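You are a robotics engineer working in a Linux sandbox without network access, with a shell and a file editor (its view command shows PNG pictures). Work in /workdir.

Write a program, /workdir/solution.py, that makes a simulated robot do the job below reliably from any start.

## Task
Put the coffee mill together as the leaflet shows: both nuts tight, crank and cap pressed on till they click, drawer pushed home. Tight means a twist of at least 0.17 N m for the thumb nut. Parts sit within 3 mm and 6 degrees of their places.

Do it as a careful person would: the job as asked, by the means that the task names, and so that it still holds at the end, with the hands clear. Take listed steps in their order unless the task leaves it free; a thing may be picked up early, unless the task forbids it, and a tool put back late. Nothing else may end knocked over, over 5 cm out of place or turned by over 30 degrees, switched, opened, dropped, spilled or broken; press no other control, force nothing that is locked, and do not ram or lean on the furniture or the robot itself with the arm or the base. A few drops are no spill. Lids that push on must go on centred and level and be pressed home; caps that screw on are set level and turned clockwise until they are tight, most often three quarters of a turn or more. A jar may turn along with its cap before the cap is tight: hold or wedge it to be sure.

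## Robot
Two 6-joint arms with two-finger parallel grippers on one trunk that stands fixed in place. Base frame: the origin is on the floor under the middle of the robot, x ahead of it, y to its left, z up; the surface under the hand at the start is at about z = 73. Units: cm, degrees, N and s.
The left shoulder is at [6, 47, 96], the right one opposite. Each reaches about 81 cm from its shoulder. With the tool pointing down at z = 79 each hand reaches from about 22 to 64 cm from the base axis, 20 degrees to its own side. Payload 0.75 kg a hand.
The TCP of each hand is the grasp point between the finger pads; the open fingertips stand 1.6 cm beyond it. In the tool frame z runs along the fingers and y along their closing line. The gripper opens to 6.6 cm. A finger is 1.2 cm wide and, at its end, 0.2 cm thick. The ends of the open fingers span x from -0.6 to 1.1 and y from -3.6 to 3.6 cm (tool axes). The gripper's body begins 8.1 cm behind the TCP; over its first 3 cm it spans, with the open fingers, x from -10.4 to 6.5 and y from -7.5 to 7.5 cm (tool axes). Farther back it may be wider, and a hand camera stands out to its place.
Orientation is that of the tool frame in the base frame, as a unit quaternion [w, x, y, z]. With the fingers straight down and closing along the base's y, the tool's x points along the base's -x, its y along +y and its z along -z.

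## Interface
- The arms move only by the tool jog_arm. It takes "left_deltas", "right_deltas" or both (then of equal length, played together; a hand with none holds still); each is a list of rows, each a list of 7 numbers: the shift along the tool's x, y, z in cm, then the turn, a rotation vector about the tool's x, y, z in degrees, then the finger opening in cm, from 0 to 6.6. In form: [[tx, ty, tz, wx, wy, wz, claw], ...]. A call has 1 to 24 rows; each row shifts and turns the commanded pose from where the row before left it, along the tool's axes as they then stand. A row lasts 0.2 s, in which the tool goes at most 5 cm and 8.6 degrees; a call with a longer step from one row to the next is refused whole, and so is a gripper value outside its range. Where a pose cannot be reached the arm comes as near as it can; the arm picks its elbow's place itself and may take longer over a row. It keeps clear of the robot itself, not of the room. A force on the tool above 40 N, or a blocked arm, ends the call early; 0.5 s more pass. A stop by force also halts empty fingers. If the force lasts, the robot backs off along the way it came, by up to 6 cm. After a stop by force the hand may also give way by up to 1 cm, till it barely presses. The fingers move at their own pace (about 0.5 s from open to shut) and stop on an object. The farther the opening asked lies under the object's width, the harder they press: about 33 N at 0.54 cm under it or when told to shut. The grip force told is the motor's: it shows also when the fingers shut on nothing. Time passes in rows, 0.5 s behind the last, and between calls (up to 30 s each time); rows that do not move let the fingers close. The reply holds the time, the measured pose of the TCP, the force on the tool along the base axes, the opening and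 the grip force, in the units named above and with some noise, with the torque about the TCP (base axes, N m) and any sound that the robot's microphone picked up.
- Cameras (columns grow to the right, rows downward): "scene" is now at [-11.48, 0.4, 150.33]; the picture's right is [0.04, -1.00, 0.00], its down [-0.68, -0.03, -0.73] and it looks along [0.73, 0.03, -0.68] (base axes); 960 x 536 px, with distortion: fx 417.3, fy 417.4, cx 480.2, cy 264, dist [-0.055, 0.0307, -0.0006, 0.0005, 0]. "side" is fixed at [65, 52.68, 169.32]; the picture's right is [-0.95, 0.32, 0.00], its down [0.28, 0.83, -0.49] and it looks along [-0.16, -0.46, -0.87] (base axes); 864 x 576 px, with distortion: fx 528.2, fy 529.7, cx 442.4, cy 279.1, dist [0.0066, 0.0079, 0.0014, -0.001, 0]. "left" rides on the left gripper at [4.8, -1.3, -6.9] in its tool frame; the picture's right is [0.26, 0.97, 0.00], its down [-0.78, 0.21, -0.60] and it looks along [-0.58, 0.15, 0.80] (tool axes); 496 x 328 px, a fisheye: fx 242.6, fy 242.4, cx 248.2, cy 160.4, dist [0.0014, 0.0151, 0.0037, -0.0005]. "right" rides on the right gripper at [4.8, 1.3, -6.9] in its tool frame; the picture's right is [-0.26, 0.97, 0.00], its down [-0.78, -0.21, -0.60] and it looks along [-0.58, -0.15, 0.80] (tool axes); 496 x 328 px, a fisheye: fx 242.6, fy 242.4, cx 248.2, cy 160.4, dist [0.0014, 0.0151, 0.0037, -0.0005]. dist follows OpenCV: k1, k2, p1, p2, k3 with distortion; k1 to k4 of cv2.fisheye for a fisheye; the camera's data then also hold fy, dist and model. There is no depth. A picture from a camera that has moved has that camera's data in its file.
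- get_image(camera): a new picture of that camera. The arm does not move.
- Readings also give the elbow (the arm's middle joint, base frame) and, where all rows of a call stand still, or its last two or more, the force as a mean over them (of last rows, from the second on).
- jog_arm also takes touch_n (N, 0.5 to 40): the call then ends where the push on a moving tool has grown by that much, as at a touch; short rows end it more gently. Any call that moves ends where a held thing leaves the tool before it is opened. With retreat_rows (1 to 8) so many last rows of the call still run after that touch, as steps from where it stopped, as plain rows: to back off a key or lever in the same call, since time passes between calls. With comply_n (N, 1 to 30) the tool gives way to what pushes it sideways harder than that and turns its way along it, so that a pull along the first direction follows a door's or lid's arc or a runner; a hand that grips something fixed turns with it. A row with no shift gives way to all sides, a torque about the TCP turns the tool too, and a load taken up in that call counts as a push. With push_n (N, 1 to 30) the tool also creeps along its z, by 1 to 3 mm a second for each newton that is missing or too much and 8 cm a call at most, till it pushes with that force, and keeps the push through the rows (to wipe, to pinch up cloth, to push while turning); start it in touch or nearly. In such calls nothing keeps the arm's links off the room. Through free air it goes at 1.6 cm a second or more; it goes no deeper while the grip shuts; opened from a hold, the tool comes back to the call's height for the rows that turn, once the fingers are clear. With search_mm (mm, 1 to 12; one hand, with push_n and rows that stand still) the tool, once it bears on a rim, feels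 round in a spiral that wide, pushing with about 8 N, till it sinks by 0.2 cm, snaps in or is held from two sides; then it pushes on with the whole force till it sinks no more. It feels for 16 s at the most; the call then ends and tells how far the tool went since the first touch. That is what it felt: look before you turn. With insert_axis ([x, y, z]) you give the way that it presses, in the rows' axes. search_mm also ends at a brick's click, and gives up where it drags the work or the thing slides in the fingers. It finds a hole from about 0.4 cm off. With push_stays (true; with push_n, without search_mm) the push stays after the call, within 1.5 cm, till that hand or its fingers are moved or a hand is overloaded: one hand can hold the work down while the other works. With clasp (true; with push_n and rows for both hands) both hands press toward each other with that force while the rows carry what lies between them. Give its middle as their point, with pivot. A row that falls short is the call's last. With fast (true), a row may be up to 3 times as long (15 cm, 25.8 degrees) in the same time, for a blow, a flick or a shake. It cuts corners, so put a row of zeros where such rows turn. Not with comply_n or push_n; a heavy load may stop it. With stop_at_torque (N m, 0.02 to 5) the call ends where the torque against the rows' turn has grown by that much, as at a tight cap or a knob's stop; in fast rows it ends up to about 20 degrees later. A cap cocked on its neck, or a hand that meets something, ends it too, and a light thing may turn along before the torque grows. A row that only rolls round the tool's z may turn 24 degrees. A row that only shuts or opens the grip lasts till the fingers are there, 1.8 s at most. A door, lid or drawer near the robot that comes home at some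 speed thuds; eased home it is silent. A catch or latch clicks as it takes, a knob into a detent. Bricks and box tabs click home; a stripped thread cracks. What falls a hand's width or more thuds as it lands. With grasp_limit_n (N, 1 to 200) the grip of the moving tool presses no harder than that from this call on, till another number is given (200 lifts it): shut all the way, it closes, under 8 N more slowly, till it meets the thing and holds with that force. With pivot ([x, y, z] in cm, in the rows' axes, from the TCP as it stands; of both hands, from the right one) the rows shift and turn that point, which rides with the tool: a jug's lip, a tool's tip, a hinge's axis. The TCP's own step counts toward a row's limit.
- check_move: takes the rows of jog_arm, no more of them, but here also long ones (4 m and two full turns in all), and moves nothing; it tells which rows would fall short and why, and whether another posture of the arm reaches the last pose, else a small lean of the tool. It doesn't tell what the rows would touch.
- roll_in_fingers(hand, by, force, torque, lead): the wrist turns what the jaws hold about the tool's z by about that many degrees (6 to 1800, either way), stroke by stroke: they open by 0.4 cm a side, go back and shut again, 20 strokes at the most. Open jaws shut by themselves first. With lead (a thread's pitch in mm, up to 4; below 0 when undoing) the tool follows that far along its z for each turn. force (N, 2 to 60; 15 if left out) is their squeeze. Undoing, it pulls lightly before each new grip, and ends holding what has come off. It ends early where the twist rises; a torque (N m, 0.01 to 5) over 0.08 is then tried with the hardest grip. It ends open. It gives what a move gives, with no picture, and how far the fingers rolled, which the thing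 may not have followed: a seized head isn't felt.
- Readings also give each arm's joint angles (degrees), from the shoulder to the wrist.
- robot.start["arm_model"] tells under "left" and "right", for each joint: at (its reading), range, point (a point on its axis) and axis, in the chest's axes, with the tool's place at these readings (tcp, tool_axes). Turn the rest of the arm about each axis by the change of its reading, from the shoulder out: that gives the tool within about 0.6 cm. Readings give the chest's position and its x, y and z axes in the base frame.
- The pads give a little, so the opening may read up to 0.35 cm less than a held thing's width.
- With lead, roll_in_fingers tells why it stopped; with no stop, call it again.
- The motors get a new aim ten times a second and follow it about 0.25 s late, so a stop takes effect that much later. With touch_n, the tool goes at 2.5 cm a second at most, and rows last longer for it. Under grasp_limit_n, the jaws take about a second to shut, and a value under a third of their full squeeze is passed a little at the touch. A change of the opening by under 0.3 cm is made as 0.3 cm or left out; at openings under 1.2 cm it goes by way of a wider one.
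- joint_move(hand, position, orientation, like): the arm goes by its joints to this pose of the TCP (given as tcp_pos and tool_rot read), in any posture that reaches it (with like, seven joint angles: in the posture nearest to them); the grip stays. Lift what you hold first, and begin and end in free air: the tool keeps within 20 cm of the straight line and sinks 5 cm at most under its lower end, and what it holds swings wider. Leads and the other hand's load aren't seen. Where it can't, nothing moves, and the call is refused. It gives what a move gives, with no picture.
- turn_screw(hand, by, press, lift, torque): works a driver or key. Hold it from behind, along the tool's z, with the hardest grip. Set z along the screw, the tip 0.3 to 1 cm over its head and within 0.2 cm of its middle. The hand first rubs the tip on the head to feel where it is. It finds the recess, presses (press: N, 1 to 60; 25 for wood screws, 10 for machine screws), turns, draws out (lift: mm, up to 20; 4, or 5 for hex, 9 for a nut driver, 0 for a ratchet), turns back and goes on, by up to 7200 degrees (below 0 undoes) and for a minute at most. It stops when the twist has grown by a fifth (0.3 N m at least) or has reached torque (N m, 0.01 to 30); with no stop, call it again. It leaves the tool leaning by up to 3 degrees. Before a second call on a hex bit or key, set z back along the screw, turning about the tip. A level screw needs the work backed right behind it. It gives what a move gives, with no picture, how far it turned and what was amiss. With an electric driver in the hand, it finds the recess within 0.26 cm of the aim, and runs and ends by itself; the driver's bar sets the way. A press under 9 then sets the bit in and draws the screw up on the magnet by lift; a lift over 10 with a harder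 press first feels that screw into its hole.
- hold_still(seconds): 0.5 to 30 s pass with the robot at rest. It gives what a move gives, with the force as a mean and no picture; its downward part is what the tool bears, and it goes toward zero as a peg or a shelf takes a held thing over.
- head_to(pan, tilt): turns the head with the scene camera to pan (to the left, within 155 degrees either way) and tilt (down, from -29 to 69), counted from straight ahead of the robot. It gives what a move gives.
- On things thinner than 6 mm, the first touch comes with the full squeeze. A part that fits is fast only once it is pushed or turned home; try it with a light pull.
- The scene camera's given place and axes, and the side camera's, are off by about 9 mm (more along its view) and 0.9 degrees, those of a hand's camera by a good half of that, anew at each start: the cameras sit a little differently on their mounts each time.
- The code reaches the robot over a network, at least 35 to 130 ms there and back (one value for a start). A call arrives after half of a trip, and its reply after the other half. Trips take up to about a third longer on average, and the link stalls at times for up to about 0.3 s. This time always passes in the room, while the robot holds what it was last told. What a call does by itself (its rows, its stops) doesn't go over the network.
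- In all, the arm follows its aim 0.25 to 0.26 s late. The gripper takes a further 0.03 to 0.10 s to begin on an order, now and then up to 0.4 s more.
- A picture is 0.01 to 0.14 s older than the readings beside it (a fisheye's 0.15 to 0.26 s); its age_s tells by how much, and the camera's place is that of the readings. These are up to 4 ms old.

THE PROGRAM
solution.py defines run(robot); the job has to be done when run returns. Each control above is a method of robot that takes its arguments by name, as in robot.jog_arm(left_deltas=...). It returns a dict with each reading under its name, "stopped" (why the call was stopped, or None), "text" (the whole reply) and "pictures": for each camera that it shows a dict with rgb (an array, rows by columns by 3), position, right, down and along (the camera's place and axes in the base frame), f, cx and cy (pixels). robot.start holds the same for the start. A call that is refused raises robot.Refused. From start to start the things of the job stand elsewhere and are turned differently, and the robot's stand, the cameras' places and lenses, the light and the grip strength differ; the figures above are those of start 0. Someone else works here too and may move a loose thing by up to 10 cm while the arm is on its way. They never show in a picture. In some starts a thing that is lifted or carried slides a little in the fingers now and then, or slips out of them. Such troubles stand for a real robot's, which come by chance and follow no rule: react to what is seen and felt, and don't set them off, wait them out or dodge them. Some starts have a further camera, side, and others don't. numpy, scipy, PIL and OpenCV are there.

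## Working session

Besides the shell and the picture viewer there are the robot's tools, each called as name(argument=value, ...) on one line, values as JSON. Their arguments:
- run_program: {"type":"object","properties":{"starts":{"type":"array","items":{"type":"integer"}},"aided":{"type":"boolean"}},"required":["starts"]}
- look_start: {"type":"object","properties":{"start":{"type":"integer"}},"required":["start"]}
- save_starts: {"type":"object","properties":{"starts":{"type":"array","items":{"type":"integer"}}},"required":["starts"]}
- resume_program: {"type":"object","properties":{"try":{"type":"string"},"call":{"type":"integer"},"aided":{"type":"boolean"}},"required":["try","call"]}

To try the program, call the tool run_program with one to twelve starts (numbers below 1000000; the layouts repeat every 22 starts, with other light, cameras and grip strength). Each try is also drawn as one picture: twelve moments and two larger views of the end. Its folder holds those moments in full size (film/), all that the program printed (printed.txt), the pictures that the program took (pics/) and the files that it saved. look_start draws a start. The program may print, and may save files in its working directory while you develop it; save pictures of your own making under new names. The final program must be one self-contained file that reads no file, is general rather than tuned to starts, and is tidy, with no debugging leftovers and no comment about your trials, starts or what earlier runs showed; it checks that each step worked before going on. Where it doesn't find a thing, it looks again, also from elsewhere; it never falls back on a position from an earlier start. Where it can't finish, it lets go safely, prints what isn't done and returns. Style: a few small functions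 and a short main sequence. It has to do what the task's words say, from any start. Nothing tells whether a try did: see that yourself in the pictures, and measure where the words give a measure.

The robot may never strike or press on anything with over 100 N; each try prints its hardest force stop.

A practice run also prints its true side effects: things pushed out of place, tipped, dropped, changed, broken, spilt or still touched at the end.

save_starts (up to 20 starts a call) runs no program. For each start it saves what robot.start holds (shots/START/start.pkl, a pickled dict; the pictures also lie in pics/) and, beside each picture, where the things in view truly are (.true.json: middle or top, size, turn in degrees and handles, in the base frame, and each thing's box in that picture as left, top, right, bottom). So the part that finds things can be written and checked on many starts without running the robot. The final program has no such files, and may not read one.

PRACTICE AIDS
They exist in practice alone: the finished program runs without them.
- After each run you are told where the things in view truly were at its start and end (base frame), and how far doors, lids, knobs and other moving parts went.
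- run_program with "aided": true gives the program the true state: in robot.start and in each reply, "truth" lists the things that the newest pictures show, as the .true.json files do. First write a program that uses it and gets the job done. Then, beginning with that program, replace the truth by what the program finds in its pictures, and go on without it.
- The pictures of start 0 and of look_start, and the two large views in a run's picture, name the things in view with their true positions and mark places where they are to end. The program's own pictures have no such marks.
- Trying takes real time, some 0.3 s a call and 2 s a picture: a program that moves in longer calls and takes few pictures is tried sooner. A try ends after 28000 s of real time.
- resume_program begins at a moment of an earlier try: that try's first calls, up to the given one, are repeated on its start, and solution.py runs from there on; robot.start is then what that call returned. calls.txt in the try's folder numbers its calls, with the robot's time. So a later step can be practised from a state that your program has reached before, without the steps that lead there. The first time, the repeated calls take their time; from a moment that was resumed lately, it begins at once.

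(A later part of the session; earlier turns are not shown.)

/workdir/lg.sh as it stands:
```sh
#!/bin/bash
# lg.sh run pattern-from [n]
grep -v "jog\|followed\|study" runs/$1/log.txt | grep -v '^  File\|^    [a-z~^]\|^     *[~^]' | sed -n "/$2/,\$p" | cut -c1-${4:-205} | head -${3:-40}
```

run_program(starts=[47,64,65,57,55,59,45,46,48,49,50,51], aided=true)

```text
start 47: the program ran to its end; ended at 2677 s after 1550 calls; force stops 0; side effects: none; picture: runs/040_start47/film.png
truly, at the start (base frame, cm): burr spindle middle [65.2, 13.4, 79.5], turned -159.0 degrees; burr ring middle [41.6, 13.7, 75.3], turned 161.0 degrees; bean hopper middle [51.0, -22.5, 77.2], turned 166.0 degrees; hopper lid middle [62.5, -45.5, 74.9], turned 142.0 degrees; setting collar middle [66.8, -19.7, 75.1], turned 59.0 degrees; grounds drawer middle [41.7, -6.2, 76.4], turned 1.0 degrees; thumb nut middle [45.4, -39.9, 75.3], turned -77.0 degrees; thumb nut middle [61.5, -32.2, 75.3], turned 45.0 degrees; mill crank middle [58.4, 20.7, 75.6], turned 95.0 degrees; spindle cap middle [55.1, -38.9, 75.4], turned -163.0 degrees; mill box middle [55.5, -9.5, 79.1], turned -90.0 degrees; coffee mill board middle [54.5, -9.5, 73.7], turned -90.0 degrees
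truly, at the end (base frame, cm): burr spindle middle [55.1, -10.2, 87.1], turned -172.0 degrees; burr ring middle [55.2, -10.1, 83.6], turned 112.0 degrees; bean hopper middle [55.2, -10.2, 84.8], turned 128.0 degrees; hopper lid middle [55.1, -10.2, 87.7], turned -78.0 degrees; setting collar middle [55.1, -10.3, 89.2], turned 0.0 degrees; grounds drawer middle [52.4, -9.8, 77.4], turned -97.0 degrees; thumb nut middle [51.3, -5.2, 83.3], turned 138.0 degrees; thumb nut middle [59.0, -15.0, 83.3], turned 116.0 degrees; mill crank middle [54.6, -14.1, 91.5], turned -97.0 degrees; spindle cap middle [55.1, -10.4, 92.1], turned 125.0 degrees
Setback: the box is not where it was.
Setback: the left arm was stopped in row 5 (left hand): the held thing left the tool.
Setback: the fingers missed the mill crank.
Setback: the mill crank slipped out of the fingers.
done

start 64: the program ran to its end; ended at 2313 s after 1384 calls; force stops 0; side effects: none; picture: runs/040_start64/film.png
truly, at the start (base frame, cm): burr spindle middle [58.1, 27.9, 78.0], turned -123.0 degrees; burr ring middle [45.9, 11.3, 75.3], turned 80.0 degrees; bean hopper middle [56.6, -25.6, 77.2], turned 64.0 degrees; hopper lid middle [50.8, -42.2, 75.4], turned 152.0 degrees; setting collar middle [44.5, -30.0, 75.1], turned -120.0 degrees; grounds drawer middle [42.2, 1.4, 76.4], turned 1.0 degrees; thumb nut middle [67.2, -33.8, 75.3], turned -131.0 degrees; thumb nut middle [42.9, -15.6, 75.3], turned 44.0 degrees; mill crank middle [57.6, 18.4, 75.6], turned -155.0 degrees; spindle cap middle [65.2, -18.8, 75.4], turned 18.0 degrees; mill box middle [55.5, -9.5, 79.1], turned -90.0 degrees; coffee mill board middle [54.5, -9.5, 73.7], turned -90.0 degrees
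truly, at the end (base frame, cm): burr spindle middle [55.7, -10.4, 87.1], turned 168.0 degrees; burr ring middle [55.7, -10.2, 83.6], turned 23.0 degrees; bean hopper middle [55.7, -10.3, 84.8], turned -48.0 degrees; hopper lid middle [55.7, -10.4, 87.7], turned 142.0 degrees; setting collar middle [55.8, -10.4, 89.2], turned -73.0 degrees; grounds drawer middle [52.9, -10.0, 77.4], turned -93.0 degrees; thumb nut middle [59.9, -14.8, 83.3], turned -71.0 degrees; thumb nut middle [51.5, -5.6, 83.3], turned 29.0 degrees; mill crank middle [55.6, -14.3, 91.4], turned -93.0 degrees; spindle cap middle [55.8, -10.6, 92.1], turned -45.0 degrees
Setback: the thumb nut is not on its stud.
done

start 65: the program ran to its end; ended at 2314 s after 1406 calls; force stops 0; side effects: none; picture: runs/040_start65/film.png
truly, at the start (base frame, cm): burr spindle middle [60.3, 21.9, 79.5], turned -28.0 degrees; burr ring middle [45.3, -3.9, 75.3], turned 11.0 degrees; bean hopper middle [54.5, -24.5, 77.2], turned 0.0 degrees; hopper lid middle [40.6, -21.4, 74.9], turned 135.0 degrees; setting collar middle [68.4, -32.9, 74.5], turned 142.0 degrees; grounds drawer middle [44.5, 19.4, 76.4], turned -16.0 degrees; thumb nut middle [54.6, -31.3, 75.3], turned 165.0 degrees; thumb nut middle [65.8, -43.1, 75.3], turned 44.0 degrees; mill crank middle [55.3, 27.8, 74.1], turned 177.0 degrees; spindle cap middle [42.8, -13.6, 75.4], turned 38.0 degrees; mill box middle [55.5, -9.5, 79.1], turned -90.0 degrees; coffee mill board middle [54.5, -9.5, 73.7], turned -90.0 degrees
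truly, at the end (base frame, cm): burr spindle middle [55.8, -9.9, 87.1], turned 1.0 degrees; burr ring middle [55.8, -9.8, 83.6], turned 73.0 degrees; bean hopper middle [55.8, -9.9, 84.8], turned -43.0 degrees; hopper lid middle [55.8, -9.9, 87.7], turned -33.0 degrees; setting collar middle [55.8, -10.0, 89.2], turned 124.0 degrees; grounds drawer middle [53.0, -9.7, 77.4], turned -89.0 degrees; thumb nut middle [51.3, -5.5, 83.3], turned 56.0 degrees; thumb nut middle [60.2, -14.2, 83.3], turned 117.0 degrees; mill crank middle [55.8, -13.8, 91.5], turned -90.0 degrees; spindle cap middle [55.8, -10.1, 92.1], turned -59.0 degrees
done

start 57: the program ran to its end; ended at 4227 s after 2089 calls; force stops 0; side effects: none; picture: runs/040_start57/film.png
truly, at the start (base frame, cm): burr spindle middle [62.4, 28.6, 79.5], turned -67.0 degrees; burr ring middle [50.0, 17.0, 75.3], turned -90.0 degrees; bean hopper middle [64.0, -35.2, 77.2], turned -144.0 degrees; hopper lid middle [51.2, -31.7, 75.4], turned -178.0 degrees; setting collar middle [40.7, -7.9, 74.5], turned -140.0 degrees; grounds drawer middle [50.1, -19.1, 76.4], turned 49.0 degrees; thumb nut middle [47.8, -40.5, 74.0], turned -111.0 degrees; thumb nut middle [42.1, -1.9, 75.3], turned 48.0 degrees; mill crank middle [62.9, 14.7, 75.6], turned 92.0 degrees; spindle cap middle [64.8, -6.9, 75.4], turned -26.0 degrees; mill box middle [55.5, -4.5, 79.1], turned -90.0 degrees; coffee mill board middle [54.5, -4.5, 73.7], turned -90.0 degrees
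truly, at the end (base frame, cm): burr spindle middle [55.7, -4.7, 87.1], turned -152.0 degrees; burr ring middle [55.7, -4.6, 83.6], turned -23.0 degrees; bean hopper middle [55.7, -4.6, 84.8], turned -44.0 degrees; hopper lid middle [55.7, -4.7, 87.7], turned 165.0 degrees; setting collar middle [55.7, -4.8, 89.2], turned 123.0 degrees; grounds drawer middle [50.0, -19.1, 76.4], turned 49.0 degrees; thumb nut middle [60.1, -8.9, 83.3], turned 26.0 degrees; thumb nut middle [51.2, -0.2, 83.3], turned 13.0 degrees; mill crank middle [56.5, -8.5, 91.5], turned -79.0 degrees; spindle cap middle [64.8, -6.9, 75.4], turned -26.0 degrees; mill box middle [55.6, -4.5, 79.1], turned -89.0 degrees; coffee mill board middle [54.4, -4.5, 73.7], turned -90.0 degrees; coffee mill leaflet middle [81.0, 18.9, 86.3], turned -96.0 degrees
Setback: the mill crank does not sit in its place.
Setback: the mill crank was not found.
Setback: the mill crank was not found.
Setback: the mill crank was not found.
Setback: the mill crank was not found.
Setback: the mill crank was not found.
Setback: the mill crank was not found.
Setback: the mill crank was not found.
Setback: the mill crank was not found.
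Setback: the mill crank was not found.
step 7  line 1876, in persist
    raise Trouble("too many setbacks")
<run_path>.Trouble: too many setbacks

start 55: the program ran to its end; ended at 2457 s after 1482 calls; force stops 0; side effects: none; picture: runs/040_start55/film.png
truly, at the start (base frame, cm): burr spindle middle [54.8, 13.2, 79.5], turned -40.0 degrees; burr ring middle [48.1, 29.2, 75.3], turned 78.0 degrees; bean hopper middle [56.2, -15.9, 77.2], turned -177.0 degrees; hopper lid middle [41.7, -27.4, 75.4], turned -54.0 degrees; setting collar middle [61.8, -36.1, 75.1], turned -151.0 degrees; grounds drawer middle [42.6, -1.5, 76.4], turned -5.0 degrees; thumb nut middle [54.5, -35.0, 75.3], turned -65.0 degrees; thumb nut middle [49.6, -26.0, 75.3], turned -120.0 degrees; mill crank middle [57.1, 24.1, 75.6], turned -73.0 degrees; spindle cap middle [56.0, -26.9, 75.4], turned -64.0 degrees; mill box middle [55.5, -4.5, 79.1], turned -90.0 degrees; coffee mill board middle [54.5, -4.5, 73.7], turned -90.0 degrees
truly, at the end (base frame, cm): burr spindle middle [55.0, -6.1, 87.1], turned -91.0 degrees; burr ring middle [55.0, -6.0, 83.6], turned 97.0 degrees; bean hopper middle [55.0, -6.0, 84.8], turned 128.0 degrees; hopper lid middle [55.0, -6.1, 87.7], turned 7.0 degrees; setting collar middle [54.9, -6.1, 89.2], turned -132.0 degrees; grounds drawer middle [52.2, -5.5, 77.4], turned -98.0 degrees; thumb nut middle [58.7, -10.9, 83.3], turned -127.0 degrees; thumb nut middle [51.2, -1.0, 83.3], turned 123.0 degrees; mill crank middle [54.4, -9.9, 91.5], turned -98.0 degrees; spindle cap middle [54.9, -6.2, 92.1], turned -141.0 degrees
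Setback: the box is not where it was.
done

start 59: the program ran to its end; ended at 2301 s after 1363 calls; force stops 0; side effects: none; picture: runs/040_start59/film.png
truly, at the start (base frame, cm): burr spindle middle [56.4, 32.2, 78.0], turned -81.0 degrees; burr ring middle [46.3, 21.2, 75.3], turned 64.0 degrees; bean hopper middle [56.5, -17.5, 77.2], turned -165.0 degrees; hopper lid middle [68.5, -28.5, 74.9], turned 110.0 degrees; setting collar middle [63.1, -35.1, 75.1], turned -2.0 degrees; grounds drawer middle [51.4, 8.4, 76.4], turned -90.0 degrees; thumb nut middle [70.8, -19.3, 73.8], turned 119.0 degrees; thumb nut middle [44.3, -1.7, 75.3], turned -43.0 degrees; mill crank middle [61.1, 23.7, 75.6], turned 115.0 degrees; spindle cap middle [49.4, -26.2, 75.4], turned -177.0 degrees; mill box middle [55.5, -4.5, 79.1], turned -90.0 degrees; coffee mill board middle [54.5, -4.5, 73.7], turned -90.0 degrees
truly, at the end (base frame, cm): burr spindle middle [55.7, -4.8, 87.1], turned -35.0 degrees; burr ring middle [55.7, -4.7, 83.6], turned -40.0 degrees; bean hopper middle [55.7, -4.7, 84.8], turned 130.0 degrees; hopper lid middle [55.7, -4.8, 87.7], turned -179.0 degrees; setting collar middle [55.7, -4.9, 89.2], turned -53.0 degrees; grounds drawer middle [52.9, -4.6, 77.4], turned -95.0 degrees; thumb nut middle [51.6, 0.0, 83.3], turned -149.0 degrees; thumb nut middle [59.7, -9.5, 83.3], turned -16.0 degrees; mill crank middle [55.4, -8.7, 91.5], turned -95.0 degrees; spindle cap middle [55.7, -5.0, 92.0], turned 99.0 degrees
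done

start 45: the program ran to its end; ended at 2635 s after 1548 calls; force stops 0; side effects: none; picture: runs/040_start45/film.png
truly, at the start (base frame, cm): burr spindle middle [62.4, 26.7, 79.5], turned -98.0 degrees; burr ring middle [50.8, 29.4, 75.3], turned 32.0 degrees; bean hopper middle [54.5, -19.5, 77.2], turned 0.0 degrees; hopper lid middle [68.4, -29.0, 74.9], turned 98.0 degrees; setting collar middle [40.6, -19.6, 74.5], turned 63.0 degrees; grounds drawer middle [39.9, 14.0, 76.0], turned 177.0 degrees; thumb nut middle [44.5, -28.2, 75.3], turned -166.0 degrees; thumb nut middle [58.6, -38.0, 75.3], turned 157.0 degrees; mill crank middle [56.9, 33.0, 74.9], turned -75.0 degrees; spindle cap middle [42.7, -32.5, 75.4], turned -120.0 degrees; mill box middle [55.5, -4.5, 79.1], turned -90.0 degrees; coffee mill board middle [54.5, -4.5, 73.7], turned -90.0 degrees
truly, at the end (base frame, cm): burr spindle middle [55.8, -4.4, 87.1], turned -60.0 degrees; burr ring middle [55.7, -4.3, 83.6], turned 96.0 degrees; bean hopper middle [55.8, -4.3, 84.8], turned -46.0 degrees; hopper lid middle [55.8, -4.4, 87.7], turned 98.0 degrees; setting collar middle [55.8, -4.4, 89.2], turned -39.0 degrees; grounds drawer middle [53.1, -4.4, 77.4], turned -90.0 degrees; thumb nut middle [60.2, -8.7, 83.3], turned -93.0 degrees; thumb nut middle [51.4, 0.1, 83.3], turned 67.0 degrees; mill crank middle [55.9, -8.2, 91.5], turned -89.0 degrees; spindle cap middle [55.9, -4.5, 92.2], turned -15.0 degrees
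Setback: the spindle cap did not click.
done

start 46: the program ran to its end; ended at 2503 s after 1481 calls; force stops 0; side effects: none; picture: runs/040_start46/film.png
truly, at the start (base frame, cm): burr spindle middle [66.4, 23.8, 79.5], turned 142.0 degrees; burr ring middle [52.8, 24.7, 75.3], turned 73.0 degrees; bean hopper middle [54.5, -14.5, 77.2], turned 0.0 degrees; hopper lid middle [67.0, -23.7, 75.4], turned 80.0 degrees; setting collar middle [42.4, -12.7, 75.1], turned -35.0 degrees; grounds drawer middle [39.8, 4.0, 76.1], turned -26.0 degrees; thumb nut middle [53.2, -27.4, 75.3], turned -16.0 degrees; thumb nut middle [62.3, -29.7, 75.3], turned -167.0 degrees; mill crank middle [55.3, 38.6, 74.6], turned -14.0 degrees; spindle cap middle [49.6, -9.0, 75.4], turned -130.0 degrees; mill box middle [55.5, 0.5, 79.1], turned -90.0 degrees; coffee mill board middle [54.5, 0.5, 73.7], turned -90.0 degrees
truly, at the end (base frame, cm): burr spindle middle [55.5, 0.0, 87.1], turned 47.0 degrees; burr ring middle [55.4, 0.1, 83.6], turned -19.0 degrees; bean hopper middle [55.5, 0.1, 84.8], turned -47.0 degrees; hopper lid middle [55.4, 0.1, 87.7], turned 117.0 degrees; setting collar middle [55.4, 0.0, 89.2], turned -123.0 degrees; grounds drawer middle [52.8, 0.4, 77.4], turned -93.0 degrees; thumb nut middle [51.3, 4.8, 83.3], turned -111.0 degrees; thumb nut middle [59.7, -4.4, 83.3], turned 156.0 degrees; mill crank middle [55.3, -3.8, 91.5], turned -92.0 degrees; spindle cap middle [55.5, -0.1, 92.0], turned 170.0 degrees
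Setback: the burr ring slipped out of the fingers.
Setback: the bean hopper does not sit in its place.
done

start 48: the program ran to its end; ended at 4455 s after 2407 calls; force stops 2, the hardest at 54 N; side effects: mill lid is still touched; picture: runs/040_start48/film.png
truly, at the start (base frame, cm): burr spindle middle [63.1, 30.9, 79.5], turned -25.0 degrees; burr ring middle [52.4, 17.1, 75.3], turned 165.0 degrees; bean hopper middle [54.5, -14.5, 77.2], turned 0.0 degrees; hopper lid middle [65.4, -22.4, 75.4], turned 101.0 degrees; setting collar middle [53.6, -29.9, 75.1], turned -69.0 degrees; grounds drawer middle [40.2, 12.3, 76.2], turned 136.0 degrees; thumb nut middle [43.9, -8.5, 75.3], turned -16.0 degrees; thumb nut middle [42.8, -22.9, 75.3], turned 58.0 degrees; mill crank middle [53.8, 26.0, 75.6], turned 140.0 degrees; spindle cap middle [43.8, -4.3, 75.4], turned -162.0 degrees; mill box middle [55.5, 0.5, 79.1], turned -90.0 degrees; coffee mill board middle [54.5, 0.5, 73.7], turned -90.0 degrees
truly, at the end (base frame, cm): burr spindle middle [45.3, 40.0, 75.3], turned -40.0 degrees; burr ring middle [55.7, 0.4, 83.6], turned -103.0 degrees; bean hopper middle [55.7, 0.4, 84.8], turned -45.0 degrees; hopper lid middle [44.5, 38.9, 75.8], turned -40.0 degrees; setting collar middle [46.4, 41.4, 74.7], turned -16.0 degrees; grounds drawer middle [39.7, 12.3, 76.1], turned 135.0 degrees; thumb nut middle [60.1, -4.0, 83.3], turned -83.0 degrees; thumb nut middle [51.4, 4.8, 83.3], turned 71.0 degrees; mill crank middle [50.9, 41.1, 74.1], turned -37.0 degrees; spindle cap middle [55.6, 0.3, 83.0], turned -133.0 degrees; coffee mill leaflet middle [79.1, 26.1, 86.3], turned -90.0 degrees; coffee mill board middle [54.5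, 0.5, 73.7], turned -90.0 degrees; mill box middle [55.7, 0.4, 79.1], turned -90.0 degrees
Setback: the mill crank does not sit in its place.
Setback: the spindle cap does not sit in its place.
Setback: the spindle cap was not found.
Setback: the spindle cap was not found.
Setback: the spindle cap was not found.
Setback: the spindle cap was not found.
Setback: the spindle cap was not found.
Setback: the spindle cap was not found.
Setback: the spindle cap was not found.
Setback: the spindle cap was not found.
Setback: the spindle cap was not found.
step 8  line 1876, in persist
    raise Trouble("too many setbacks")
<run_path>.Trouble: too many setbacks

start 49: the program ran to its end; ended at 2396 s after 1382 calls; force stops 0; side effects: none; picture: runs/040_start49/film.png
truly, at the start (base frame, cm): burr spindle middle [55.7, 34.1, 79.5], turned -9.0 degrees; burr ring middle [40.7, 19.6, 74.9], turned -65.0 degrees; bean hopper middle [39.6, -17.9, 76.6], turned -78.0 degrees; hopper lid middle [64.7, -29.5, 75.4], turned 37.0 degrees; setting collar middle [42.6, -33.3, 75.1], turned -156.0 degrees; grounds drawer middle [51.4, 13.4, 76.4], turned -90.0 degrees; thumb nut middle [45.9, -6.4, 75.3], turned -33.0 degrees; thumb nut middle [57.2, -30.0, 75.3], turned -128.0 degrees; mill crank middle [53.4, 28.2, 75.6], turned -164.0 degrees; spindle cap middle [67.2, -14.6, 75.4], turned -165.0 degrees; mill box middle [55.5, 0.5, 79.1], turned -90.0 degrees; coffee mill board middle [54.5, 0.5, 73.7], turned -90.0 degrees
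truly, at the end (base frame, cm): burr spindle middle [55.5, -0.9, 87.1], turned -143.0 degrees; burr ring middle [55.6, -0.8, 83.6], turned 41.0 degrees; bean hopper middle [55.5, -0.8, 84.8], turned 125.0 degrees; hopper lid middle [55.6, -0.8, 87.7], turned 80.0 degrees; setting collar middle [55.6, -0.9, 89.2], turned 110.0 degrees; grounds drawer middle [52.7, -0.4, 77.4], turned -99.0 degrees; thumb nut middle [59.1, -5.8, 83.3], turned 19.0 degrees; thumb nut middle [51.9, 4.3, 83.3], turned 140.0 degrees; mill crank middle [54.9, -4.6, 91.5], turned -99.0 degrees; spindle cap middle [55.5, -1.0, 92.0], turned 154.0 degrees
Setback: the box is not where it was.
done

start 50: the program ran to its end; ended at 2339 s after 1369 calls; force stops 0; side effects: none; picture: runs/040_start50/film.png
truly, at the start (base frame, cm): burr spindle middle [61.7, 28.5, 79.5], turned 180.0 degrees; burr ring middle [42.0, 5.0, 75.3], turned 9.0 degrees; bean hopper middle [57.9, -13.9, 77.2], turned -6.0 degrees; hopper lid middle [64.5, -34.2, 75.4], turned -72.0 degrees; setting collar middle [40.4, -4.0, 74.4], turned -97.0 degrees; grounds drawer middle [53.1, 19.9, 76.4], turned 106.0 degrees; thumb nut middle [49.5, -26.2, 75.3], turned -137.0 degrees; thumb nut middle [65.3, -23.2, 75.3], turned 35.0 degrees; mill crank middle [53.7, 30.0, 76.1], turned 0.0 degrees; spindle cap middle [47.7, -15.9, 75.4], turned -110.0 degrees; mill box middle [55.5, 0.5, 79.1], turned -90.0 degrees; coffee mill board middle [54.5, 0.5, 73.7], turned -90.0 degrees
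truly, at the end (base frame, cm): burr spindle middle [55.8, 0.2, 87.1], turned 174.0 degrees; burr ring middle [55.8, 0.3, 83.6], turned 21.0 degrees; bean hopper middle [55.8, 0.3, 84.8], turned -45.0 degrees; hopper lid middle [55.8, 0.2, 87.7], turned 41.0 degrees; setting collar middle [55.8, 0.2, 89.2], turned -172.0 degrees; grounds drawer middle [53.0, 0.4, 77.4], turned -90.0 degrees; thumb nut middle [60.2, -4.1, 83.3], turned -55.0 degrees; thumb nut middle [51.3, 4.7, 83.3], turned 42.0 degrees; mill crank middle [55.8, -3.6, 91.5], turned -90.0 degrees; spindle cap middle [55.8, 0.1, 92.0], turned -65.0 degrees
Setback: the right arm was stopped in row 5 (right hand): the held thing left the tool.
done

start 51: the program ran to its end; ended at 2999 s after 1722 calls; force stops 0; side effects: none; picture: runs/040_start51/film.png
truly, at the start (base frame, cm): burr spindle middle [59.3, 32.4, 78.0], turned -7.0 degrees; burr ring middle [45.3, 21.1, 75.3], turned -176.0 degrees; bean hopper middle [54.5, -19.5, 77.2], turned 0.0 degrees; hopper lid middle [68.4, -32.2, 74.9], turned -63.0 degrees; setting collar middle [48.8, -37.4, 75.1], turned 96.0 degrees; grounds drawer middle [40.1, 10.7, 76.1], turned -133.0 degrees; thumb nut middle [67.1, -20.8, 75.3], turned -102.0 degrees; thumb nut middle [37.9, -15.5, 73.8], turned -91.0 degrees; mill crank middle [58.6, 21.0, 75.6], turned 86.0 degrees; spindle cap middle [59.0, -34.9, 75.4], turned -142.0 degrees; mill box middle [55.5, -4.5, 79.1], turned -90.0 degrees; coffee mill board middle [54.5, -4.5, 73.7], turned -90.0 degrees
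truly, at the end (base frame, cm): burr spindle middle [55.1, -5.2, 87.1], turned -76.0 degrees; burr ring middle [55.1, -5.1, 83.6], turned -106.0 degrees; bean hopper middle [55.1, -5.1, 84.8], turned -51.0 degrees; hopper lid middle [55.1, -5.2, 87.7], turned 10.0 degrees; setting collar middle [55.1, -5.2, 89.2], turned 10.0 degrees; grounds drawer middle [52.4, -4.7, 77.4], turned -96.0 degrees; thumb nut middle [51.2, -0.2, 83.3], turned 177.0 degrees; thumb nut middle [59.0, -9.9, 83.3], turned 124.0 degrees; mill crank middle [54.7, -9.0, 91.5], turned -96.0 degrees; spindle cap middle [55.1, -5.3, 92.0], turned -91.0 degrees
Setback: the thumb nut was not found.
Setback: the thumb nut is not on its stud.
done
```

```bash
cd /workdir; ./lg.sh 040_start48 "CHECKPOINT 7 " 110 220
```

```text
1099 2101  148 CHECKPOINT 7 call 1099
1099 2101  148 > assemble 
1099 2101  148 > locate 
1104 2107  148   overview mill [ 0.32 -0.09 -0.32] sup 0.58 board [55.32  0.   74.75] true [ 0.2 -0.1  0. ]
1109 2113  150   identify mill crank True sup 0.54 [55.56 21.53 75.87] tilt 86.1@48 yaw 137.5 true [-2.  25.5  1.1] tilt 85 yaw 138.0 err [-0.04 -0.16  0.1 ]
1109 2113  150 > fetch 
1109 2118  152 > pick left mill crank tilt 7 az 104 ^ depth 0.45
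1119 2123  152   eased True 4 [-0.07  0.02 -1.03] left [ 0.08 -0.07  0.18 -0.12 -0.22  0.04]
1120 2124  152 > lift 
1122 2125  152 > set_down 
1133 2132  152   eased False 7 [-0.11 -0.03 -1.53] left [ 0.07  0.09 -0.21  0.18 -0.2   0.31]
1133 2132  152 > let_go 
1136 2133  152 > locate 
1140 2137  153   overview mill [ 0.31 -0.09 -0.29] sup 0.59 board [55.32 -0.   74.75] true [ 0.2 -0.1  0. ]
1147 2145  154   identify mill crank True sup 0.61 [26.15 -2.2  74.25] tilt 83.4@-90 yaw 0.4 true [-25.5  -4.2  -0.4] tilt 85 yaw 0.0 err [-0.16  0.24  0.11]
1147 2148  156 > pick right mill crank tilt 47 az 90 v depth 0.90
1157 2157  156   eased True 4 [-0.01 -0.07 -1.12] left [ 0.04 -0.05 -0.05  0.14 -0.28 -0.26]
1158 2157  156 > lift 
1160 2159  156 > set_down 
1169 2165  156   eased False 6 [ 0.   -0.   -1.48] left [-0.08 -0.21 -0.42 -0.77  0.45 -0.1 ]
1169 2165  156 > let_go 
1172 2166  157 > locate 
1176 2169  157   overview mill [ 0.32 -0.09 -0.37] sup 0.59 board [55.32 -0.   74.75] true [ 0.2 -0.1  0. ]
1183 2176  158   identify mill crank True sup 0.68 [32.15 -0.32 73.4 ] tilt 1.2@-102 yaw -120.1 true [-25.3  -4.    0.1] tilt 0 yaw -120.0 err [-0.05  0.19  0.11]
1184 2177  159 > pick left mill crank tilt 47 az -75 v depth 0.90
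1197 2183  159   eased True 6 [-0.04  0.18 -1.27] left [-0.11 -0.06 -0.06  0.33  0.07 -0.31]
1198 2184  159 > lift 
1200 2187  160 > insert 
1202 2190  160 > pass_gate 2.22
1207 2196  161   measure mill crank off [ 0.36  0.05  3.25  0.46 -0.27 -0.92] sup 0.31 box 0.58 lean [ 0.06 -0.07] mill [ 0.15 -0.1   0.06] true [ 0.7 -3.5 20. ] tilt 5 yaw -82.0 err [-0.43 -0.24  0.23]
1208 2196  161   eased True 1 [-0.36 -0.05 -0.68] left [-0.07  0.01 -0.01 -0.42 -0.13  0.32]
1210 2198  161   measure mill crank off [ 0.    0.09  2.67 -0.81  0.18 -2.04] sup 0.34 box 0.58 lean [ 0.09 -0.07] mill [ 0.09 -0.11  0.14] true [ 0.5 -3.6 19.3] tilt 5 yaw -82.0 err [-0.65 -0.07  0.42]
1216 2202  161   eased True 6 [-0.   -0.09 -0.95] left [-0.02  0.03 -0.06 -0.04 -0.05 -0.25]
1218 2203  162   measure mill crank off [ 0.19 -0.23  1.72 -0.15  1.24  0.72] sup 0.38 box 0.61 lean [-0.19 -0.5 ] mill [ 0.09 -0.12  0.09] true [ 0.6 -3.7 18.4] tilt 5 yaw -80.0 err [-0.43 -0.24  0.33]
1220 2206  162   measure mill crank off [ 0.11 -0.21  1.65  0.24  2.73  1.71] sup 0.37 box 0.60 lean [-0.11 -0.41] mill [ 0.1  -0.12  0.04] true [ 0.6 -3.7 18.4] tilt 5 yaw -80.0 err [-0.31 -0.27  0.23]
1224 2210  162   eased False 4 [-0.11  0.21 -1.75] left [-0.04  0.05 -0.89  0.37  0.05 -0.15]
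1226 2212  163   measure mill crank off [ 0.13 -0.24  0.79 -0.1  -0.04  2.26] sup 0.33 box 0.59 lean [-0.22 -0.53] mill [ 0.06 -0.07 -0.37] true [ 0.4 -3.6 17.6] tilt 4 yaw -81.0 err [-0.12 -0.4   0.2 ]
1226 2213  163 > let_go 
1231 2216  163   sits mill crank False [0.69 0.24] sup 0.42 342 true [ 0.5 -4.  17.4] tilt 6 yaw -82.0 err [-0.28 -0.02  0.24]
1231 2216  163 TROUBLE in assemble the mill crank does not sit in its place
1231 2216  163 > recover 
1237 2220  163 > assemble 
1237 2220  163 > locate 
1239 2221  164   overview mill [ 0.31 -0.09 -0.28] sup 0.58 board [55.32 -0.   74.75] true [ 0.2 -0.1  0. ]
1244 2227  165   identify mill crank True sup 0.67 [55.52 -0.19 90.65] tilt 7.1@-106 yaw -82.1 true [ 0.5 -4.  17.4] tilt 6 yaw -82.0 err [-0.11  0.02 -0.31]
1244 2228  166   sits mill crank False [0.52 0.07] sup 0.67 313 true [ 0.5 -4.  17.4] tilt 6 yaw -82.0 err [ 0.07  0.12 -0.31]
1244 2228  166 > fetch 
1245 2229  166 > pick left mill crank tilt 44 az -47 v depth 0.90
1256 2234  166   eased True 5 [-0.03 -0.15 -1.12] left [-0.01 -0.18  0.23 -0.32 -0.13 -0.32]
1257 2235  166 > lift 
1260 2238  166 > insert 
1261 2239  167 > pass_gate 2.22
1266 2243  167   measure mill crank off [ 0.12 -0.3   3.4  -0.85 -0.16  0.8 ] sup 0.36 box 0.52 lean [-0.43 -0.01] mill [ 0.12 -0.08 -0.27] true [ 0.7 -3.7 20.3] tilt 1 yaw -80.0 err [-0.54 -0.26  0.16]
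1269 2244  167   eased True 3 [-0.12  0.3  -0.83] left [ 0.16 -0.04  0.3  -0.05 -0.44  0.03]
1271 2245  167   measure mill crank off [-0.12 -0.01  2.25 -0.49 -0.06  1.91] sup 0.41 box 0.55 lean [-0.38  0.05] mill [ 0.12 -0.07 -0.31] true [ 0.4 -3.4 19.1] tilt 2 yaw -81.0 err [-0.4  -0.28  0.19]
1275 2249  167   eased False 4 [ 0.12  0.01 -0.53] left [-0.08  0.06 -0.53  0.58  0.38 -0.01]
1277 2250  168   measure mill crank off [-0.09  0.02  2.27  0.41 -0.19  1.66] sup 0.42 box 0.53 lean [0.1  0.82] mill [ 0.17 -0.08 -0.13] true [ 0.5 -3.6 19.1] tilt 2 yaw -83.0 err [-0.35 -0.17  0.15]
1281 2258  168   measure mill crank off [ 0.15 -0.22  0.24 -0.78 -0.8   2.87] sup 0.52 box 0.55 lean [0.07 0.37] mill [ 0.15 -0.06 -0.26] true [ 0.6 -3.7 17.3] tilt 0 yaw -83.0 err [-0.22 -0.27 -0.01]
1283 2260  169   measure mill crank off [ 0.22 -0.22  0.29 -0.81 -0.71  3.26] sup 0.51 box 0.56 lean [-0.68 -0.12] mill [ 0.14 -0.06 -0.28] true [ 0.6 -3.7 17.3] tilt 0 yaw -83.0 err [-0.18 -0.26  0.05]
1286 2263  169   eased False 3 [-0.22  0.22 -0.39] left [-0.13  0.12 -1.37  0.5   0.77 -0.12]
1288 2265  169   measure mill crank off [ 0.13 -0.24  1.29 -0.18 -0.67 -0.06] sup 0.46 box 0.54 lean [-0.11 -0.  ] mill [ 0.16 -0.06 -0.29] true [ 0.3 -3.7 18.3] tilt 1 yaw -86.0 err [-0.2 -0.3 -0. ]
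1288 2265  170 > let_go 
1293 2268  170   sits mill crank True [0.25 0.2 ] sup 0.41 285 true [ 0.3 -4.  17.7] tilt 8 yaw -86.0 err [-0.3   0.23 -0.5 ]
1293 2268  170 > press_home 
1299 2272  170   top [-0.   -0.06  0.16 -0.37 -1.69  2.88] sup 0.25 true [ 0.3 -4.  17.7] tilt 8 yaw -86.0 err [-0.16  0.18 -0.52]
1307 2274  170   eased True 8 [-0.1   0.01 -2.06] left [-0.    0.05  0.05 -0.18 -0.05  0.33]
1316 2282  170   eased False 8 [ 0.01  0.06 -1.31] left [-0.07  0.04 -0.31  0.38  0.13 -0.26]
1332 2295  170   pressed 1 16 left tilt 42 az -30 [6.0, -2.7, 25.9]
1333 2296  170 CHECKPOINT 8 call 1333
1333 2296  170 > assemble 
1333 2296  170 > locate 
1337 2302  171   overview mill [ 0.31 -0.1  -0.47] sup 0.57 board [55.32 -0.01 74.75] true [ 0.2 -0.1  0. ]
1345 2314  172   identify spindle cap True sup 0.78 [43.56 -4.67 74.75] tilt 0.2@114 yaw 94.8 true [-11.9  -4.7   0.9] tilt 0 yaw -162.0 err [-0.12 -0.02  0.01]
1345 2314  172 > fetch 
1345 2315  173 > pick right spindle cap tilt 48 az -1 v depth 0.45
1359 2327  173   eased True 6 [-0.05  0.03 -1.11] left [-0.01  0.03  0.01 -0.12 -0.04 -0.11]
1360 2328  173 > lift 
1362 2330  173 > insert 
1365 2336  173 > pass_gate 1.0
1371 2341  174   measure spindle cap off [ 0.06 -0.03  2.35  0.12  0.09  0.87] sup 0.73 box 0.78 lean [-0.38 -0.32] mill [ 0.2  -0.15 -1.16] true [ 0.   0.1 19.7] tilt 0 yaw -133.0 err [ 0.01 -0.07  0.15]
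1376 2343  174   eased True 5 [-0.06  0.03 -1.  ] left [ 0.06 -0.02  0.04  0.18 -0.05 -0.01]
1378 2345  174   measure spindle cap off [-0.14 -0.14  1.27 -0.11 -0.27 -0.26] sup 0.72 box 0.80 lean [-1.32 -0.28] mill [ 0.2  -0.18 -1.13] true [-0.1  0.1 18.7] tilt 0 yaw -134.0 err [-0.09 -0.    0.07]
1383 2346  174   eased True 5 [ 0.14  0.14 -0.77] left [-0.04  0.03  0.05 -0.02 -0.16 -0.06]
1385 2348  175   measure spindle cap off [-0.05  0.19  0.49 -0.17 -0.15 -0.27] sup 0.69 box 0.81 lean [-0.23 -0.08] mill [ 0.22 -0.19 -0.96] true [ 0.   0.2 17.9] tilt 1 yaw -133.0 err [-0.07  0.04  0.09]
1387 2350  175   measure spindle cap off [ 0.01  0.26  0.36 -0.52  0.09 -0.92] sup 0.71 box 0.59 lean [-0.32 -0.07] mill [ 0.18 -0.33 -0.2 ] true [ 0.   0.2 17.9] tilt 1 yaw -133.0 err [ 0.01  0.07 -0.04]
1388 2351  175   eased True 1 [-0.01 -0.26 -0.46] left [ 0.05 -0.04  0.47  0.62 -0.22  0.87]
1390 2352  176   measure spindle cap off [-0.17  0.11 -0.55 -0.53  0.34 -0.55] sup 0.65 box 0.65 lean [0. 0.] mill [ 0.25 -0.36 -0.41] true [-0.1  0.  16.9] tilt 1 yaw -133.0 err [-0.07  0.12  0.05]
1390 2352  176 > let_go 
1395 2355  176   sits spindle cap False [-0.47  0.36] sup 0.18 92 true [-0.1 -0.1  8.5] tilt 0 yaw -133.0 err [0.04 0.46 8.53]
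1395 2355  176 TROUBLE in assemble the spindle cap does not sit in its place
1395 2355  176 > recover 
1401 2358  176 > assemble 
1401 2358  176 > locate 
1403 2360  177   overview mill [ 0.33 -0.1  -0.5 ] sup 0.55 board [55.32 -0.   74.75] true [ 0.2 -0.1  0. ]
1410 2365  178   identify spindle cap False sup 0.41 [54.02  1.01 84.18] tilt 175.6@-74 yaw -54.1 true [-0.1 -0.1  8.5] tilt 0 yaw -133.0 err [-1.53  1.14  0.03]
1413 2368  178   overview mill [ 0.32 -0.11 -0.51] sup 0.55 board [55.33 -0.   74.75] true [ 0.2 -0.1  0. ]
1413 2370  179 > survey 
1435 2386  180   overview mill [ 0.37 -0.11 -0.76] sup 0.56 board [55.32  0.   74.75] true [ 0.2 -0.1  0. ]
1435 2390  184   found spindle cap [-14.18  39.74  -0.62] true [-0.1 -0.1  8.5] tilt 0 yaw -133.0 err [-14.98  39.76  -9.12]
1435 2390  184   found grounds drawer [-15.74  11.74   1.61] true [-16.   11.9   1.6] tilt 12 yaw 135.0 err [-0.26 -0.26  0.02]
1442 2397  185   identify spindle cap False sup 0.22 [39.98 38.7  74.14] tilt 88.7@53 yaw 143.4 true [-0.1 -0.1  8.5] tilt 0 yaw -133.0 err [-15.8   39.35  -9.13]
1445 2401  185   overview mill [ 0.37 -0.11 -0.62] sup 0.56 board [55.32 -0.01 74.75] true [ 0.2 -0.1  0. ]
1445 2401  185 > survey 
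1467 2416  186   overview mill [ 0.32 -0.1  -0.5 ] sup 0.54 board [55.33 -0.   74.75] true [ 0.2 -0.1  0. ]
1467 2421  191   found spindle cap [-13.4   39.88  -0.62] true [-0.1 -0.1  8.5] tilt 0 yaw -133.0 err [-13.97  39.96  -9.12]
1467 2421  191   found grounds drawer [-15.72  11.71   1.57] true [-16.   11.9   1.6] tilt 12 yaw 135.0 err [-0.14 -0.23 -0.02]
1474 2426  192   identify spindle cap False sup 0.25 [41.45 39.53 74.14] tilt 88.5@-178 yaw -88.4 true [-0.1 -0.1  8.5] tilt 0 yaw -133.0 err [-15.54  39.5   -9.13]
1477 2429  192   overview mill [ 0.31 -0.09 -0.37] sup 0.55 board [55.32 -0.   74.75] true [ 0.2 -0.1  0. ]
1477 2429  192 > survey 
1500 2446  193   overview mill [ 0.37 -0.1  -0.66] sup 0.56 board [55.32 -0.   74.75] true [ 0.2 -0.1  0. ]
```

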